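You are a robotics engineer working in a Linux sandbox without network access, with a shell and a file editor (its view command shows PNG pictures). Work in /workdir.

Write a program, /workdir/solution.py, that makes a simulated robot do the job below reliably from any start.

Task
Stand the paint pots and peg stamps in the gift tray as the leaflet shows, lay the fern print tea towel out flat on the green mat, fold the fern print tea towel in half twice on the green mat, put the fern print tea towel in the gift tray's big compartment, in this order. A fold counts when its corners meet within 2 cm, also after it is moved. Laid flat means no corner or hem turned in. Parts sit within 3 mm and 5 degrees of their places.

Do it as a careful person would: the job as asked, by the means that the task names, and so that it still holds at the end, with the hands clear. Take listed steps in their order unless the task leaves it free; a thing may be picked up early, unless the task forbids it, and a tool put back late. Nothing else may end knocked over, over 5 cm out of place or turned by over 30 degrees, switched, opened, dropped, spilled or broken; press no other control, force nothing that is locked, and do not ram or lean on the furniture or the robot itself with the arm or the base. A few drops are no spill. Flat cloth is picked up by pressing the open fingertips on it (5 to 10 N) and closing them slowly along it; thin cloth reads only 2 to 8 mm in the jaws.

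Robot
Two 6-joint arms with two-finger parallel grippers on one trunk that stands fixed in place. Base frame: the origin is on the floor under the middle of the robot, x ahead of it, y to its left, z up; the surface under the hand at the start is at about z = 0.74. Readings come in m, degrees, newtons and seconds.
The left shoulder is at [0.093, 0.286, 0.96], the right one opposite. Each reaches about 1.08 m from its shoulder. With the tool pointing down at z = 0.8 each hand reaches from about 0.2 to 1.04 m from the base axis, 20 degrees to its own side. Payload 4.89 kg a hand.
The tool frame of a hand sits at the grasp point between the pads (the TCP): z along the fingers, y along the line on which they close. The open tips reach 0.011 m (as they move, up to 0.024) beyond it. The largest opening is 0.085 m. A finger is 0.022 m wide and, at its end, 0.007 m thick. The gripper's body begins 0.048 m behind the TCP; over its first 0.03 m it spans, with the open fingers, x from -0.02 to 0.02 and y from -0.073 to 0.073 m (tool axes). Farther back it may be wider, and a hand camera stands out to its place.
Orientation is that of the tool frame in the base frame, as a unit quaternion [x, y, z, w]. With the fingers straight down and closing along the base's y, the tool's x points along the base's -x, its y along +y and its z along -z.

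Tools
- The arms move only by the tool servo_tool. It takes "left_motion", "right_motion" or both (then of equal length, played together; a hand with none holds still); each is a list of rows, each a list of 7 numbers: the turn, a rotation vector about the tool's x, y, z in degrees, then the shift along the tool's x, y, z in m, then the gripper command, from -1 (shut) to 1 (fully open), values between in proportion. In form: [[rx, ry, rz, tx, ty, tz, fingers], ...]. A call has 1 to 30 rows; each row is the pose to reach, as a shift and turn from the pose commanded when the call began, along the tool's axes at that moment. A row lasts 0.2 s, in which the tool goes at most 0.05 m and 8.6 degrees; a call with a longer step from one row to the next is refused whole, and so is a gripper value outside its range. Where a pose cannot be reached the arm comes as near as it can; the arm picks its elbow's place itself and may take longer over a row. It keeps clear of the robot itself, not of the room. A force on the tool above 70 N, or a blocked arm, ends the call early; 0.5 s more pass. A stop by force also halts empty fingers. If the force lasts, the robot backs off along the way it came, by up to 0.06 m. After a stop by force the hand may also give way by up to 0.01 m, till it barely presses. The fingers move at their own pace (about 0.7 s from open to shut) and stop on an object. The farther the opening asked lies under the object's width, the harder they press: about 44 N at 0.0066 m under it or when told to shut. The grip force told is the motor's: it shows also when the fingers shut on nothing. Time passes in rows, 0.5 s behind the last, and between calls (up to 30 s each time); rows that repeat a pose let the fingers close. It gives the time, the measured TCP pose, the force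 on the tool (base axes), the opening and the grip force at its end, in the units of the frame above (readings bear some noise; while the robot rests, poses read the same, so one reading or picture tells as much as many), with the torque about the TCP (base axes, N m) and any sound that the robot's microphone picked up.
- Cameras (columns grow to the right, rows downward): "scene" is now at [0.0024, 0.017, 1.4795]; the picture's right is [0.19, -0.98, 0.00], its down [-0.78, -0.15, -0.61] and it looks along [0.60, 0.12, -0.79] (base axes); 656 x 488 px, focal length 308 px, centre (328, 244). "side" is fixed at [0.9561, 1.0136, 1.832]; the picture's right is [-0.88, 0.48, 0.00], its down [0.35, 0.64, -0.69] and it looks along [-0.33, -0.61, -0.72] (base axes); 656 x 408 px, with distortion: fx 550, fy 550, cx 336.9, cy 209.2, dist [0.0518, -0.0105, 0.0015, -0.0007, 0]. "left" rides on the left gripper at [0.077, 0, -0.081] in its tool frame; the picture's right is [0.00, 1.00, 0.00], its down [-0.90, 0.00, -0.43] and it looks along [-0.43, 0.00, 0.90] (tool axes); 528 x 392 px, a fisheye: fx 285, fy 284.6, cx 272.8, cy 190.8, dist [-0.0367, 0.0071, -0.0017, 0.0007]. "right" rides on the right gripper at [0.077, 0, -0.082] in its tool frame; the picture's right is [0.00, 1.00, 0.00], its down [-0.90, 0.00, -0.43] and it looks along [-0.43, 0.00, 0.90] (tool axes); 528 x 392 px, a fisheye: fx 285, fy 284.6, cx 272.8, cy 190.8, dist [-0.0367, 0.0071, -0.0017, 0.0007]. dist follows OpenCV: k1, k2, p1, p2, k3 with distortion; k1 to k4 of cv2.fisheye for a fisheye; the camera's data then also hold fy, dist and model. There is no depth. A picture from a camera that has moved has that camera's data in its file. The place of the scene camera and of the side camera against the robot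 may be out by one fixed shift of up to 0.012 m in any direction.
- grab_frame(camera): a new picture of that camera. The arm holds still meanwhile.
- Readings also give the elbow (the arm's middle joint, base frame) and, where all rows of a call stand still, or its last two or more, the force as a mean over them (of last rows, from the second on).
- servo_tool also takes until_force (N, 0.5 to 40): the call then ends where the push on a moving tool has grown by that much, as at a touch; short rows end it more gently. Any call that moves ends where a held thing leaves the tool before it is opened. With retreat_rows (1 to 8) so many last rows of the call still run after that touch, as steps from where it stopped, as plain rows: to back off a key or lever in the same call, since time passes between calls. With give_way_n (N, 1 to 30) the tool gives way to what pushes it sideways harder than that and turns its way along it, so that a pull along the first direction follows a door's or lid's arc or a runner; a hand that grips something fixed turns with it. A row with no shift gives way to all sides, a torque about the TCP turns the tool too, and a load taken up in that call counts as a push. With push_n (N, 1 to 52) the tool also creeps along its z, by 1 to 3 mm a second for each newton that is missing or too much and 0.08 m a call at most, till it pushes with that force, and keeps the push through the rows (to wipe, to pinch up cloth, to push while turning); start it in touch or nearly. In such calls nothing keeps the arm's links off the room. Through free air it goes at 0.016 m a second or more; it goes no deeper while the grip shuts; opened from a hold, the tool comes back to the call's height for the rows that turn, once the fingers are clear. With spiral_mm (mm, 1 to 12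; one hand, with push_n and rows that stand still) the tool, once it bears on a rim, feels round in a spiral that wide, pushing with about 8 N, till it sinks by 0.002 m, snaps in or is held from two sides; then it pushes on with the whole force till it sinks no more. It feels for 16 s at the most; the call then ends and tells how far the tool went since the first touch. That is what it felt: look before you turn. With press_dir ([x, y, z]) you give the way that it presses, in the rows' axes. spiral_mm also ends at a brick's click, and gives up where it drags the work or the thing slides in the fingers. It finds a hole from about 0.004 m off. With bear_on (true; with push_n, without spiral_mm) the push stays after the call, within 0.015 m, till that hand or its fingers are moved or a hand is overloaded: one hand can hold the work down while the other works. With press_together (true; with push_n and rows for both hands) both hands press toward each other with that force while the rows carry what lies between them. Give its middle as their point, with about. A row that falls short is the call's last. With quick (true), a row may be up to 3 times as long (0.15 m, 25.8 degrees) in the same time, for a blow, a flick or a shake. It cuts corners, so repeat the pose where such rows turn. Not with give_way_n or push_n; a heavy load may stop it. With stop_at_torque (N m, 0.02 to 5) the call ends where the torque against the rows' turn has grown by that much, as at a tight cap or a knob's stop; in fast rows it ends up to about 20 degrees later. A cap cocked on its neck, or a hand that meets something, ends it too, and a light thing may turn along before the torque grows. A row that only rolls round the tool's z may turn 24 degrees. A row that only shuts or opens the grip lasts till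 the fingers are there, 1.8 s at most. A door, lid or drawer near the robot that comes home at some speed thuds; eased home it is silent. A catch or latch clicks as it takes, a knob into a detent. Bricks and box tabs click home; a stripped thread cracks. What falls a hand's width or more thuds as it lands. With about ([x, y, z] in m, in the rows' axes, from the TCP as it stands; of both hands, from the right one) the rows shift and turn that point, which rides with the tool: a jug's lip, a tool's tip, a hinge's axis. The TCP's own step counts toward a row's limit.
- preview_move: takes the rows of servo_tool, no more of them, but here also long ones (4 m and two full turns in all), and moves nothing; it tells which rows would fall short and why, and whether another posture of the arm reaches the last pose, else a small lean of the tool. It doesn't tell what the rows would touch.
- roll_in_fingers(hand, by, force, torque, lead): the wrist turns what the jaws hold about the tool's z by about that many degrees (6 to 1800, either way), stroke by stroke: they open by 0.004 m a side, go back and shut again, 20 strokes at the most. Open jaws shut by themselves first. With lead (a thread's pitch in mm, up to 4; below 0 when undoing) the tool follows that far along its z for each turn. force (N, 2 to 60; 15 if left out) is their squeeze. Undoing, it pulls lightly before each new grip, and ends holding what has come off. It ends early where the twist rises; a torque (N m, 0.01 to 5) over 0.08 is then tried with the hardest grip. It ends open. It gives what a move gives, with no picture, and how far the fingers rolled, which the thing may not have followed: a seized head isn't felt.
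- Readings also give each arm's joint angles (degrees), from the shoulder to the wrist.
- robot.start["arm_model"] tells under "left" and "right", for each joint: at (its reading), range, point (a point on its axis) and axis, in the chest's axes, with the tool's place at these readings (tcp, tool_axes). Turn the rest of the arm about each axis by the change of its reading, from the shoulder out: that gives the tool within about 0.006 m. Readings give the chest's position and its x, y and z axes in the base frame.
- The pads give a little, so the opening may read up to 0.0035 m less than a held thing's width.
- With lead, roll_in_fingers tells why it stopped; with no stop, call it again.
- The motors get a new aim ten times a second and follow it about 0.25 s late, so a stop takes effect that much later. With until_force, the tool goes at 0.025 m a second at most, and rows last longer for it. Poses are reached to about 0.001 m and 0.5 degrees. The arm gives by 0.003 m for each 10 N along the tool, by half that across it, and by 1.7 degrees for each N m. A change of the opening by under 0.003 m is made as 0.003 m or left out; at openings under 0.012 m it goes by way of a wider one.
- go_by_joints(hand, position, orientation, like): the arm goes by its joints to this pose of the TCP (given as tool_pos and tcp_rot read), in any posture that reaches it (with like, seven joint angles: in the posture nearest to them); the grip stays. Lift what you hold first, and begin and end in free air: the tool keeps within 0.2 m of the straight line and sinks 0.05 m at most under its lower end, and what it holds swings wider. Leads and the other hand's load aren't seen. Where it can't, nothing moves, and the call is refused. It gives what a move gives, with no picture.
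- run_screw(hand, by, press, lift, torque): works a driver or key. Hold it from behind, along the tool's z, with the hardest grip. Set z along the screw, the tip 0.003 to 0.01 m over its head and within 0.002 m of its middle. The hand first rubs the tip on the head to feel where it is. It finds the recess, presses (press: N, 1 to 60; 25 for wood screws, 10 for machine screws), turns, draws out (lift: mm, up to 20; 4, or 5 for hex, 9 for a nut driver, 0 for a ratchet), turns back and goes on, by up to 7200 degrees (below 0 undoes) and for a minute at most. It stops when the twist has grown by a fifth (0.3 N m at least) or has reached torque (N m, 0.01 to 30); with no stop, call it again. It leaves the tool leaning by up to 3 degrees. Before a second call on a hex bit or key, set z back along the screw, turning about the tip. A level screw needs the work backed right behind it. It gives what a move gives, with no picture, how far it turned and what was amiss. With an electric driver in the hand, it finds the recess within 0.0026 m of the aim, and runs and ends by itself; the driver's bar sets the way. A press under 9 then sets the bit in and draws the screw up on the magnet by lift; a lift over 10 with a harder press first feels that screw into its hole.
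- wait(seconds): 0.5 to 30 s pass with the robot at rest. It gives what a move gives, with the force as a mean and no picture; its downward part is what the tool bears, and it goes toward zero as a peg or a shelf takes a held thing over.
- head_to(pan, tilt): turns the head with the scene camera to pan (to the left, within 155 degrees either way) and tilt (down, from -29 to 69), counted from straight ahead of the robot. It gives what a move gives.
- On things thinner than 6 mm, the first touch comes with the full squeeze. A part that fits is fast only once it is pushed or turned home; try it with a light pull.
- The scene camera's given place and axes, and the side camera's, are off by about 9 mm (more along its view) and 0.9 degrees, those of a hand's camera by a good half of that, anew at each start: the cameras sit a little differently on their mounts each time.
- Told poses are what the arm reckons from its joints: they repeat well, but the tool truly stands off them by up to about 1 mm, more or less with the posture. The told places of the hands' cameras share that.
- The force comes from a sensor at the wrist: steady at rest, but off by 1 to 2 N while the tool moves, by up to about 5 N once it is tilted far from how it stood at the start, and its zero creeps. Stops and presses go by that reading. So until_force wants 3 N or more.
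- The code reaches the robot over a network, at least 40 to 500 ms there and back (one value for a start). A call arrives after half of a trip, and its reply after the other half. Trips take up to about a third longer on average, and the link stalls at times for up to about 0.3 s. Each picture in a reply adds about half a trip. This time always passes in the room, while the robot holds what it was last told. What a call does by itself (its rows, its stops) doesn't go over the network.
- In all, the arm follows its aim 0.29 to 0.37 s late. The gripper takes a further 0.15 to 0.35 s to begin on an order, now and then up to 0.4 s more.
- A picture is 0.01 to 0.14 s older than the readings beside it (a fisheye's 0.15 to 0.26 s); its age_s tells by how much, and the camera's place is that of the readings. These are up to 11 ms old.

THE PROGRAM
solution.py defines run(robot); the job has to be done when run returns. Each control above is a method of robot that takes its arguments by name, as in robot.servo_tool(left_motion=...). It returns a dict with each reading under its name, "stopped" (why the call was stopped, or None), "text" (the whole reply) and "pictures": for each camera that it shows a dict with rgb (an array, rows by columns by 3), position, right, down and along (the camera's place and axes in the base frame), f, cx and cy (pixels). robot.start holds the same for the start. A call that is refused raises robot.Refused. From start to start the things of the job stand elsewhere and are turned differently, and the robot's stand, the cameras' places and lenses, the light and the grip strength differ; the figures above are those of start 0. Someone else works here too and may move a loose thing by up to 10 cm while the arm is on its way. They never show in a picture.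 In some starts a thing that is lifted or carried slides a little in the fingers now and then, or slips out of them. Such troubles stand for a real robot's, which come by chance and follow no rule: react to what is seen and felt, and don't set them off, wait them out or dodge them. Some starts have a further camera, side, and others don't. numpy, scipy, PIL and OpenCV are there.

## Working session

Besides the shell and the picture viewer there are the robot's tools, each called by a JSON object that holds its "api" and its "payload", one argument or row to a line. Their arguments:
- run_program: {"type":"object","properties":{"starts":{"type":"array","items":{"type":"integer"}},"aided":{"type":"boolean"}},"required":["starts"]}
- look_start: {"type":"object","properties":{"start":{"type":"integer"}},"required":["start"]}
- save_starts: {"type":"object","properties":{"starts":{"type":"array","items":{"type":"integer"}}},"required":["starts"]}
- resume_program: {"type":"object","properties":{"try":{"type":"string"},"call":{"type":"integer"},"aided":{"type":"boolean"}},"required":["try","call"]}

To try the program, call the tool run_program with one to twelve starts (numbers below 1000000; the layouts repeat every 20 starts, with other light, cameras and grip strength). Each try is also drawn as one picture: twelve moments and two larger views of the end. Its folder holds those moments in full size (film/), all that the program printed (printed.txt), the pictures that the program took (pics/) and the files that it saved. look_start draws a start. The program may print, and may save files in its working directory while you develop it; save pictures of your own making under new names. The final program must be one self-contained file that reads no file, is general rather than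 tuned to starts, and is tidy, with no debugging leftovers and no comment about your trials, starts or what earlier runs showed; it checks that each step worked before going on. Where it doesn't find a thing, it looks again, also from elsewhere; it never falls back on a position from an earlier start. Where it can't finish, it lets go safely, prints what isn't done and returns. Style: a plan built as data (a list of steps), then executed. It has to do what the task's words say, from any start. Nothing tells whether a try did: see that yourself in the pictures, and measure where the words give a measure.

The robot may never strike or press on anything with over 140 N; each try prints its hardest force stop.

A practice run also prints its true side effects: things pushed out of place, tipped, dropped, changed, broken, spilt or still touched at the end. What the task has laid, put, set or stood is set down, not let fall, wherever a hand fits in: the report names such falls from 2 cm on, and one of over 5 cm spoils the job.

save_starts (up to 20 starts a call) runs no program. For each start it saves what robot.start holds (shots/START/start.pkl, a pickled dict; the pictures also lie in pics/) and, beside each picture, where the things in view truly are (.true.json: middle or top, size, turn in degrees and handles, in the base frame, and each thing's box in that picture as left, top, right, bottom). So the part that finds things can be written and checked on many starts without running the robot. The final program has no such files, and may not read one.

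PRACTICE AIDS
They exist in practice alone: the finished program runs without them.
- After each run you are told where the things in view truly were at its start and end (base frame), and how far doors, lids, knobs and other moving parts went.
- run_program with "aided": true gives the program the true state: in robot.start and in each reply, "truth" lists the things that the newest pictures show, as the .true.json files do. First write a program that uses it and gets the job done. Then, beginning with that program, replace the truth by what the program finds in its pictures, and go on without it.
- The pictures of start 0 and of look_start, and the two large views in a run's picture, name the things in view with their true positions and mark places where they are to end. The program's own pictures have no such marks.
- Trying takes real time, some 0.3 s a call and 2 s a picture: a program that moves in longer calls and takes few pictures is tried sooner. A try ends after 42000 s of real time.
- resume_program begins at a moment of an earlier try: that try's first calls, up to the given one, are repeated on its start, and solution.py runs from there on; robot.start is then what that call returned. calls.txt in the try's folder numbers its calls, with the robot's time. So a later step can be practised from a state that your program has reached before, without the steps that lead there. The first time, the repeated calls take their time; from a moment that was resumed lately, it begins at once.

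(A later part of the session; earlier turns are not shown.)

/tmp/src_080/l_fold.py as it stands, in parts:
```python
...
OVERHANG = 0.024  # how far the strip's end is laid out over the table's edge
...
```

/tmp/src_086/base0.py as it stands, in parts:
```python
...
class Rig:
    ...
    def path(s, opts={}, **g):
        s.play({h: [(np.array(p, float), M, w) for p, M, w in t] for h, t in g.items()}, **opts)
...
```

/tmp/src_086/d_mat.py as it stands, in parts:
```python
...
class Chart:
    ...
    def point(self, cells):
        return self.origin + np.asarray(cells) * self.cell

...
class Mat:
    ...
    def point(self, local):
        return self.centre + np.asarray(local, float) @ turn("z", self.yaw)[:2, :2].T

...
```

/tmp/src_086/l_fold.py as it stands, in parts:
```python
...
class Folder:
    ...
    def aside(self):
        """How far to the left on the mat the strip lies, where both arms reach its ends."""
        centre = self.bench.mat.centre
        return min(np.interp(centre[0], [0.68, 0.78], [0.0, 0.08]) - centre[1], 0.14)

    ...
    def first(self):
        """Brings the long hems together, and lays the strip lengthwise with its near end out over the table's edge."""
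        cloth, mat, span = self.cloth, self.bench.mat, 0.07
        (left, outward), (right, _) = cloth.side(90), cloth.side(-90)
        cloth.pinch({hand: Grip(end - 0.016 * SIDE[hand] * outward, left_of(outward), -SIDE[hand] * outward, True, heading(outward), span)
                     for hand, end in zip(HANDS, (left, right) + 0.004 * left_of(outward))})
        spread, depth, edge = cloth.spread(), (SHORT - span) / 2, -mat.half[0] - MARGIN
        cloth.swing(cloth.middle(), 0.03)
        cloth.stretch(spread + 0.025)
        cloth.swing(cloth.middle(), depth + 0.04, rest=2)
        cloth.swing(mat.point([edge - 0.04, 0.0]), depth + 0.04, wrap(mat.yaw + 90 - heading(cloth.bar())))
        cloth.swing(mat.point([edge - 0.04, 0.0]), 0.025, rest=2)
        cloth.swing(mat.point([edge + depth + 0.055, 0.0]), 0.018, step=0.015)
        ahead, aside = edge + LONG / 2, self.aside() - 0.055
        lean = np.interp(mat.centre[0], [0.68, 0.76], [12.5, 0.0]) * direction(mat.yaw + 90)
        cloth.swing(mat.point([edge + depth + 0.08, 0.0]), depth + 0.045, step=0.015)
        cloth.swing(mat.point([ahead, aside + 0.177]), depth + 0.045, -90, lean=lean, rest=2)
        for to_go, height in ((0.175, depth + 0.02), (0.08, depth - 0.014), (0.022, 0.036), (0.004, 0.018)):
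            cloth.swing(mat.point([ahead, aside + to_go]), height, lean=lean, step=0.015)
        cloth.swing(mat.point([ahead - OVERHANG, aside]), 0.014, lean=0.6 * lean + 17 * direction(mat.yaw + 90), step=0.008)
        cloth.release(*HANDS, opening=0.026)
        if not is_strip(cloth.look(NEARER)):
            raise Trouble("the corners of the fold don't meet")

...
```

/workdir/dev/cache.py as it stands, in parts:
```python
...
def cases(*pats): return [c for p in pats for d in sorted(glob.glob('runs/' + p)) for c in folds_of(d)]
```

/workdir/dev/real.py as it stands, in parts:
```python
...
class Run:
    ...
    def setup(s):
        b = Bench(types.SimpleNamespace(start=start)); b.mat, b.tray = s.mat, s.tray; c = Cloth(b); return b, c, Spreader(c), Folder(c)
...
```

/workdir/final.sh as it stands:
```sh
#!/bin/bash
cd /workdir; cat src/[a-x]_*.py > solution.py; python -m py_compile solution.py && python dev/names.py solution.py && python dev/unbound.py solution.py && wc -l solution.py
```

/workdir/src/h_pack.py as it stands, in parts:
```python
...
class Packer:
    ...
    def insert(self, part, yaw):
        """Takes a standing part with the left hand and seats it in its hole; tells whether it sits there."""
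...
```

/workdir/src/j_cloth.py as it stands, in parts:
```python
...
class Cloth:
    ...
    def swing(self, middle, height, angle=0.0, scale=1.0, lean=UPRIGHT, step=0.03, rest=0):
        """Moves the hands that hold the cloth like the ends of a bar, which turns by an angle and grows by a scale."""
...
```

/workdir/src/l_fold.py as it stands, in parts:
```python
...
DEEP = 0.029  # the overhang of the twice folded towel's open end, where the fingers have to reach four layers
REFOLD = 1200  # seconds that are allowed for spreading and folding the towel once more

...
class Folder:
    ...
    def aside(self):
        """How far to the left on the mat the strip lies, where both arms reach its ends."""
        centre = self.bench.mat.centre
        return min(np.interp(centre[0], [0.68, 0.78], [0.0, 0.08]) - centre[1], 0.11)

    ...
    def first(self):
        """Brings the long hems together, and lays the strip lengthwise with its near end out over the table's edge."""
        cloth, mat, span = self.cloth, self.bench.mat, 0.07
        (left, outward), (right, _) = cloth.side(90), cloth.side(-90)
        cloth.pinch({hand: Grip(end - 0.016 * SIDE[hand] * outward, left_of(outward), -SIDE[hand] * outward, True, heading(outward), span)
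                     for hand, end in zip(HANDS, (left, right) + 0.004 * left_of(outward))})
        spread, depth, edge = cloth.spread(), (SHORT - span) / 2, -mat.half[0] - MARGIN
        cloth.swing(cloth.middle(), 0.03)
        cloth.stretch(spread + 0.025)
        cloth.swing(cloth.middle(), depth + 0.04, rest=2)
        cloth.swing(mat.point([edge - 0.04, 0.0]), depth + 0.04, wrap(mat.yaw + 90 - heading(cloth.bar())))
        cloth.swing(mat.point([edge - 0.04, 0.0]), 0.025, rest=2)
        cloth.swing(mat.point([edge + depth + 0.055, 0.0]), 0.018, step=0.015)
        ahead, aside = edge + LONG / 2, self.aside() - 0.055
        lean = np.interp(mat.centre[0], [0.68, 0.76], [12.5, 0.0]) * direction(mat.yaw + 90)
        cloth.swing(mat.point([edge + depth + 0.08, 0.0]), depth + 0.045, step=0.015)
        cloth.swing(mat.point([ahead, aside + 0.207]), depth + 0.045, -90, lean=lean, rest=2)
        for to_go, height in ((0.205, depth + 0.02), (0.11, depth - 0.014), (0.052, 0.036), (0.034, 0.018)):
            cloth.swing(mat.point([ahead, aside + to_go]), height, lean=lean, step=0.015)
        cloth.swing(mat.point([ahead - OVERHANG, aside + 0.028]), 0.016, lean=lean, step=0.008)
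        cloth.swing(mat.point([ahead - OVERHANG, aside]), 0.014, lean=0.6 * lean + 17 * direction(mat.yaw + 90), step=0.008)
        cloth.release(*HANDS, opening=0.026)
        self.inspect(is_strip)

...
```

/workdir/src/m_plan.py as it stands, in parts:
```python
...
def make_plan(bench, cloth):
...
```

View /workdir/dev/m.png

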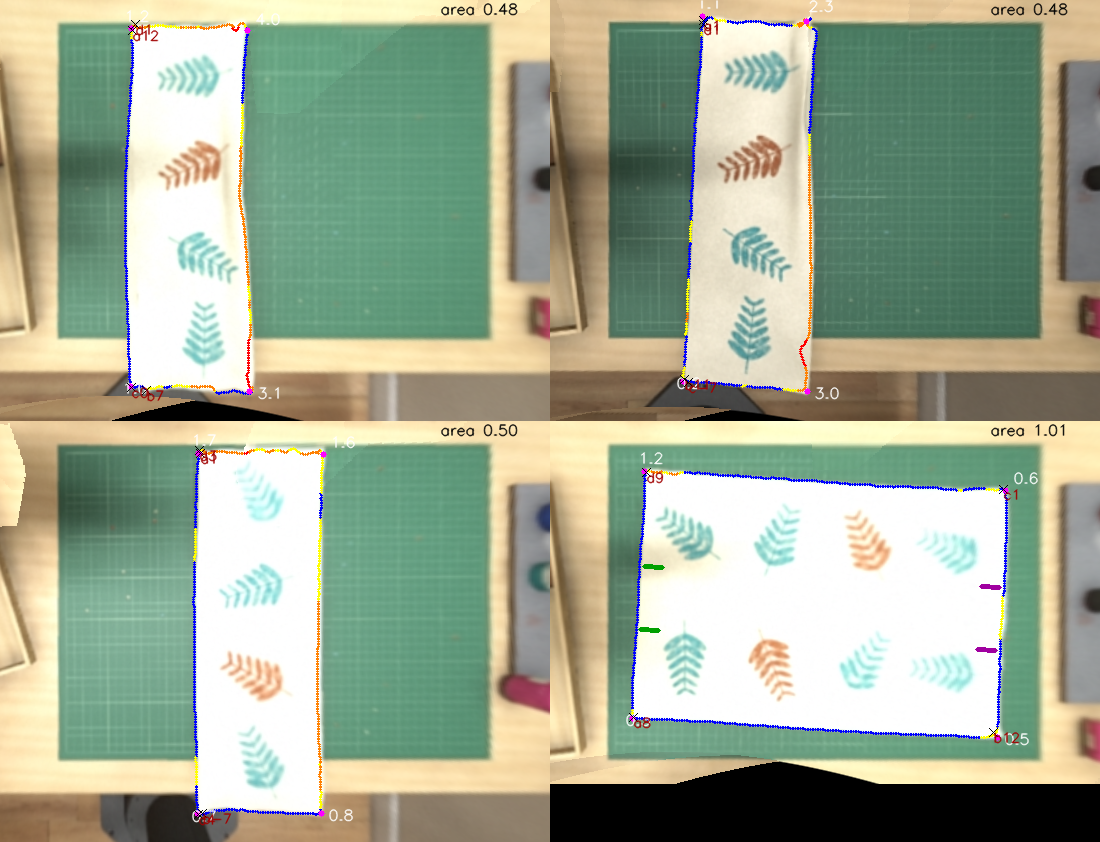

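```bash
cd /workdir; python - <<'E'
def sub(f, a, b, n=1):
    s = open('src/' + f).read(); assert s.count(a) == n, (f, a, s.count(a)); open('src/' + f, 'w').write(s.replace(a, b))
sub('l_fold.py', '''aside + 0.207]), depth + 0.045, -90, lean=lean, rest=2)
        for to_go, height in ((0.205, depth + 0.02), (0.11, depth - 0.014), (0.052, 0.036), (0.034, 0.018)):
            cloth.swing(mat.point([ahead, aside + to_go]), height, lean=lean, step=0.015)
        cloth.swing(mat.point([ahead - OVERHANG, aside + 0.028]), 0.016, lean=lean, step=0.008)
''', '''aside + 0.177]), depth + 0.045, -90, lean=lean, rest=2)
        for to_go, height in ((0.175, depth + 0.02), (0.08, depth - 0.014), (0.022, 0.036), (0.004, 0.018)):
            cloth.swing(mat.point([ahead, aside + to_go]), height, lean=lean, step=0.015)
''')
sub('l_fold.py', '- centre[1], 0.11)', '- centre[1], 0.14)')
E
for s in 163 157 148 146 154; do echo == $s; grep -v "pic p\|stop: touch\|shift\| s[0-9][0-9] \|STATE" runs/087_start$s/log.txt | sed -E 's/ T \[\[.*//; s/\[ *([0-9]+)\.[0-9] c[0-9]+\]/\1/; s/pinch (l|r)[a-z]* \[[^]]*\] yaw -?[0-9]+ tilt [0-9]+ w [0-9.]+ took [0-9]+/\1/; s/area ([0-9.]+).*/A\1/; s/stretch [0-9.]+ -> ([0-9.]+) of.*/S\1/; s/stop: stopped in row.*left the tool.*/SLIP/; s/CHECK.*//' | cut -c1-60 | tr '\n' ';' | sed -E 's/;[0-9]+ +/; /g' | cut -c1-1500; echo; done
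```

```text
== 163
31 o01 A0.24; l d [8, 11, 2]; hang (left); trail (left); o02 A0.32; r b [-7, -3, 3]; lay_by_diagonal (right); stop: stopped in row 18 (right hand): touch  ([0.7191,; S0.383; lay_out (1, 0.265, (0.1, 0)); o03 A0.42; r c [29, 9, -9]; l d [21, -15, 3]; lay_by_hem (left); stop: stopped in row 10 (left hand): touch  ([0.7193,; S0.306; lay_out (-1, 0.275, (-0.155, 0)); o04 A0.80; r b [-13, -3, 2]; l a [-6, 8, 1]; lay_flat (left); ; lay_flat TROUBLE the towel isn't in the fingers; hang (left); trail (left); o05 A0.47; r c [30, 2, -21]; lay_by_diagonal (right); S0.490; lay_out (1, 0.265, (0.1, 0)); o06 A0.57; r c [-45, -64, 51]; l d [14, -3, 66]; o07 A0.59; r b [23, 4, -17]; hang (right); trail (right); o08 A0.23; l a [-37, 1, 4]; lay_by_diagonal (left); stop: stopped in row 15 (left hand): touch  ([0.7196,; S0.314; hang (left); trail (left); o09 A0.29; r c [50, -14, -14]; lay_by_diagonal (right); stop: stopped in row 19 (left hand): touch  ([0.7204,; S0.375; lay_out (1, 0.265, (0.1, 0)); o10 A0.48; r c [-72, -47, -15]; l d [17, 2, 1]; lay_by_hem (left); stop: stopped in row 6 (left hand): touch  ([0.7193, ; S0.304; lay_out (-1, 0.275, (-0.155, 0)); o11 A0.66; l a [-12, 0, -19]; hang (left); trail (left); o12 A0.32; r c [33, 3, 1]; lay_by_diagonal (right); S0.490; lay_out (1, 0.265, (0.1, 0)); Traceback (most recent call last):;  File "solution.py", line 2408, in run;    try: f(robot);         ~^^^^^^^;  File "solution.py", line 2479, in <lambda>;    run = guarded(lambda robot: run_(

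== 157
34 o01 A0.31; r c [-16, 52, 2]; hang (right); trail (right); o02 A0.31; l a [-30, -8, -15]; lay_by_diagonal (left); stop: stopped in row 26 (left hand): touch  ([0.7204,; S0.400; lay_out (1, 0.265, (0.1, 0)); o03 A0.60; r b [34, 0, -12]; lay_by_hem (right); stop: stopped in row 10 (right hand): touch  ([0.7195; ; lay_by_hem TROUBLE the towel isn't in the fingers; hang (left); trail (left); o04 A0.29; r c [-17, -16, 3]; lay_by_diagonal (right); stop: stopped in row 18 (left hand): touch  ([0.7202,; S0.408; lay_out (1, 0.265, (0.1, 0)); o05 A0.36; r b [-29, 4, -2]; l a [-9, 52, 1]; lay_by_hem (left); SLIP; ; lay_by_hem TROUBLE a hand didn't get there with the towe; put_down (); o06 A0.32; stop: stopped in row 2 (right hand): touch  ([0.6485,; r c [-22, -36, 35]; hang (right); trail (right); SLIP; ; trail TROUBLE the towel isn't in the fingers; hang TROUBLE the towel isn't in the fingers; o07 A0.32; l a [32, -12, -5]; hang (left); trail (left); o08 A0.33; r c [36, -11, 3]; lay_by_diagonal (right); stop: stopped in row 23 (left hand): touch  ([0.7209,; S0.448; lay_out (1, 0.265, (0.1, 0)); o09 A0.38; l d [23, 3, 1]; lay_by_hem (left); stop: stopped in row 7 (left hand): touch  ([0.7211, ; S0.417; lay_out (1, 0.265, (0.1, 0)); o10 A0.75; l a [29, -14, -6]; r b [36, 8, 2]; lay_by_hem (right); SLIP; ; lay_by_hem TROUBLE a hand didn't get there with the towe; put_down (); o11 A0.64; r b [32, 0, -11]; hang (right); trail (right); o12 A0.53; l d [19, -1, -14]; lay_by_diagonal (left); S

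== 148
25 o01 A0.31; l d [30, -3, -11]; hang (left); trail (left); SLIP; ; trail TROUBLE the towel isn't in the fingers; hang TROUBLE the towel isn't in the fingers; o02 A0.24; r c [5, 5, 4]; hang (right); trail (right); o03 A0.25; l d [-33, -48, -6]; lay_by_diagonal (left); stop: stopped in row 14 (left hand): touch  ([0.7177,; S0.260; hang (left); trail (left); o04 A0.23; r c [-1, -2, 2]; lay_by_diagonal (right); stop: stopped in row 14 (left hand): touch  ([0.7205,; S0.292; hang (right); trail (right); o05 A0.37; l b [-16, -5, 3]; lay_by_diagonal (left); stop: stopped in row 16 (right hand): touch  ([0.7194; S0.376; lay_out (1, 0.265, (0.1, 0)); o06 A0.59; r a [31, 9, -9]; lay_by_hem (right); stop: stopped in row 8 (right hand): touch  ([0.7197,; S0.348; lay_out (-1, 0.275, (-0.155, 0)); o07 A0.83; l b [-7, 1, 3]; r a [19, -1, 1]; lay_flat (right); stop: stopped in row 11 (left hand): touch  ([0.72, 0; S0.337; lay_out (-1, 0.273, (-0.1545, 0)); smooth_out (); o08 A0.86; l b [28, 2, -5]; r a [15, -1, 1]; lay_flat (right); stop: stopped in row 9 (right hand): touch  ([0.7203,; S0.353; lay_out (-1, 0.273, (-0.1545, 0)); smooth_out (); o09 A0.93; o10 A0.99; o11 A0.99; o12 A1.00; turn_over (); o13 A0.97; stop: stopped in row 8 (left hand): touch  ([0.7211, ; S0.358; lay_out (1, 0.275, [97.5  0. ]); o14 A1.01; o15 A1.01; o16 A1.02; o17 A1.01; START ab 425 cd 430 bc 283 da 297 ac 524 bd 508 a(916,-2; l b [-6, -103, -18]; r d [10, 116, 0]; stop: stopped in row 5 (left hand): touch  ([0.7

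== 146
24 o01 A0.24; l d [-29, 2, -7]; hang (left); trail (left); o02 A0.39; r b [28, -3, -13]; lay_by_diagonal (right); stop: stopped in row 22 (left hand): touch  ([0.721, 0; S0.434; lay_out (1, 0.265, (0.1, 0)); o03 A0.58; l a [31, -11, 0]; lay_by_hem (left); stop: stopped in row 10 (left hand): touch  ([0.7198,; S0.357; lay_out (-1, 0.275, (-0.155, 0)); o04 A0.58; l d [-30, -1, -2]; hang (left); trail (left); o05 A0.49; r b [31, 1, -12]; lay_by_diagonal (right); S0.490; lay_out (1, 0.265, (0.1, 0)); o06 A0.56; l a [31, -11, 0]; lay_by_hem (left); stop: stopped in row 9 (left hand): touch  ([0.7196, ; S0.371; lay_out (-1, 0.275, (-0.155, 0)); o07 A0.96; r c [-10, -15, 1]; l d [-11, 13, 2]; lay_flat (left); stop: stopped in row 8 (left hand): touch  ([0.7206, ; S0.347; lay_out (1, 0.273, (0.1185, 0)); smooth_out (); o08 A0.99; o09 A1.01; o10 A1.01; o11 A1.01; START ab 434 cd 431 bc 297 da 297 ac 523 bd 527 a(614,23; l d [-16, -115, 2]; r b [17, 115, -2]; stop: stopped in row 4 (right hand): touch  ([0.7619,; S0.409; ; TROUBLE a hand didn't get there with the towel; END mid [236.5  30.6] z [37, 34, 33, 36] top 0.913 ab 43;

== 154
23 o01 A0.24; l d [-33, -1, -2]; hang (left); trail (left); o02 A0.33; r b [-9, -18, 4]; lay_by_diagonal (right); stop: stopped in row 17 (right hand): touch  ([0.7202,; S0.379; lay_out (1, 0.265, (0.1, 0)); o03 A0.64; l a [30, 11, -4]; lay_by_hem (left); ; lay_by_hem TROUBLE the towel isn't in the fingers; hang (left); trail (left); o04 A0.36; r c [-21, -14, -10]; lay_by_diagonal (right); S0.490; lay_out (1, 0.265, (0.1, 0)); o05 A0.57; l d [25, 5, -19]; lay_by_hem (left); stop: stopped in row 7 (right hand): touch  ([0.7204,; S0.361; lay_out (-1, 0.275, (-0.155, 0)); o06 A0.49; l d [26, 2, -21]; hang (left); trail (left); o07 A0.32; r b [-16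, -20, 0]; lay_by_diagonal (right); stop: stopped in row 28 (left hand): touch  ([0.7208,; S0.422; lay_out (1, 0.265, (0.1, 0)); o08 A0.54; r c [33, 5, -5]; l d [36, -2, -10]; lay_by_hem (left); stop: stopped in row 7 (left hand): touch  ([0.7201, ; S0.365; lay_out (-1, 0.275, (-0.155, 0)); o09 A0.94; r b [-33, -2, 1]; l a [-12, 13, 1]; lay_flat (left); stop: stopped in row 6 (right hand): touch  ([0.7201,; S0.354; lay_out (1, 0.273, (0.1185, 0)); smooth_out (); o10 A0.95; o11 A1.00; o12 A1.02; o13 A1.02; START ab 429 cd 434 bc 295 da 297 ac 525 bd 522 a(908,24; l d [-15, 115, 0]; r b [11, -114, 2]; stop: stopped in row 4 (left hand): touch  ([0.7568, ; S0.409; ; TROUBLE a hand didn't get there with the towel; END mid [-218.    61.9] z [37, 37, 32, 34] top 0.926 ab ;
```

```bash
cd /workdir; sed -i 's/^REFOLD = 1200 /REFOLD = 1000 /' src/l_fold.py; ./final.sh; python dev/t_mock2.py 2>&1 | head -11 | cut -c1-150; rm -rf /tmp/src_088; cp -r src /tmp/src_088; python - <<'E'
import sys; sys.path.insert(0, 'dev')
from cache import *
b, c, sp, f = Run('runs/086_start120').setup(); plan = make_plan(b, c)
for k in cases('085_start10[01]'): print([bool(s.needs(k[n])) for n in ('flat', 'strip', 'quarter') for s in plan if s.needs])
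E
```

```text
ATTR? outline min 567
2276 solution.py
85/100 [575.  70.] -0.1 [190. 259.]  first {'left': 10, 'right': 17} second {'left': 21, 'right': 18}
85/101 [776. -80.] 0.1 [190. 260.]  [the corners of the fold don't meet] first {'left': 14, 'right': 35} second {'left': 8, 'right': -7}
85/102 [725.  70.] -0.0 [189. 259.]  first {'left': 13, 'right': 38} second {'left': -90, 'right': -4}
85/105 [675.  70.] -0.1 [189. 259.]  first {'left': 11, 'right': 30} second {'left': -90, 'right': -4}
85/106 [775.  20.] 0.0 [190. 260.]  first {'left': 12, 'right': 40} second {'left': -90, 'right': 17}
85/108 [774. -30.] -0.1 [190. 260.]  first {'left': 12, 'right': 37} second {'left': -90, 'right': -6}
85/111 [725.  70.] 0.0 [190. 260.]  first {'left': 12, 'right': 38} second {'left': -90, 'right': -3}
85/112 [675. -31.] -0.0 [190. 260.]  first {'left': 11, 'right': 23} second {'left': -90, 'right': -90}
85/114 [774.  20.] -0.1 [190. 259.]  first {'left': 12, 'right': 40} second {'left': -90, 'right': -6}
85/117 [724.  70.] -0.1 [190. 260.]  [the corners of the fold don't meet] first {'left': 14, 'right': 37} second {'left': -90, 'right': 0}
85/119 [725. -30.] 0.0 [190. 260.]  first {'left': 14, 'right': 30} second {'left': -90, 'right': 1}
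[True, False, False, False, False, False, True, False, False, False, False, False, True, True, True]
[False, False, False, False, False, False, False, False, False, False, False, False, True, True, True]
```

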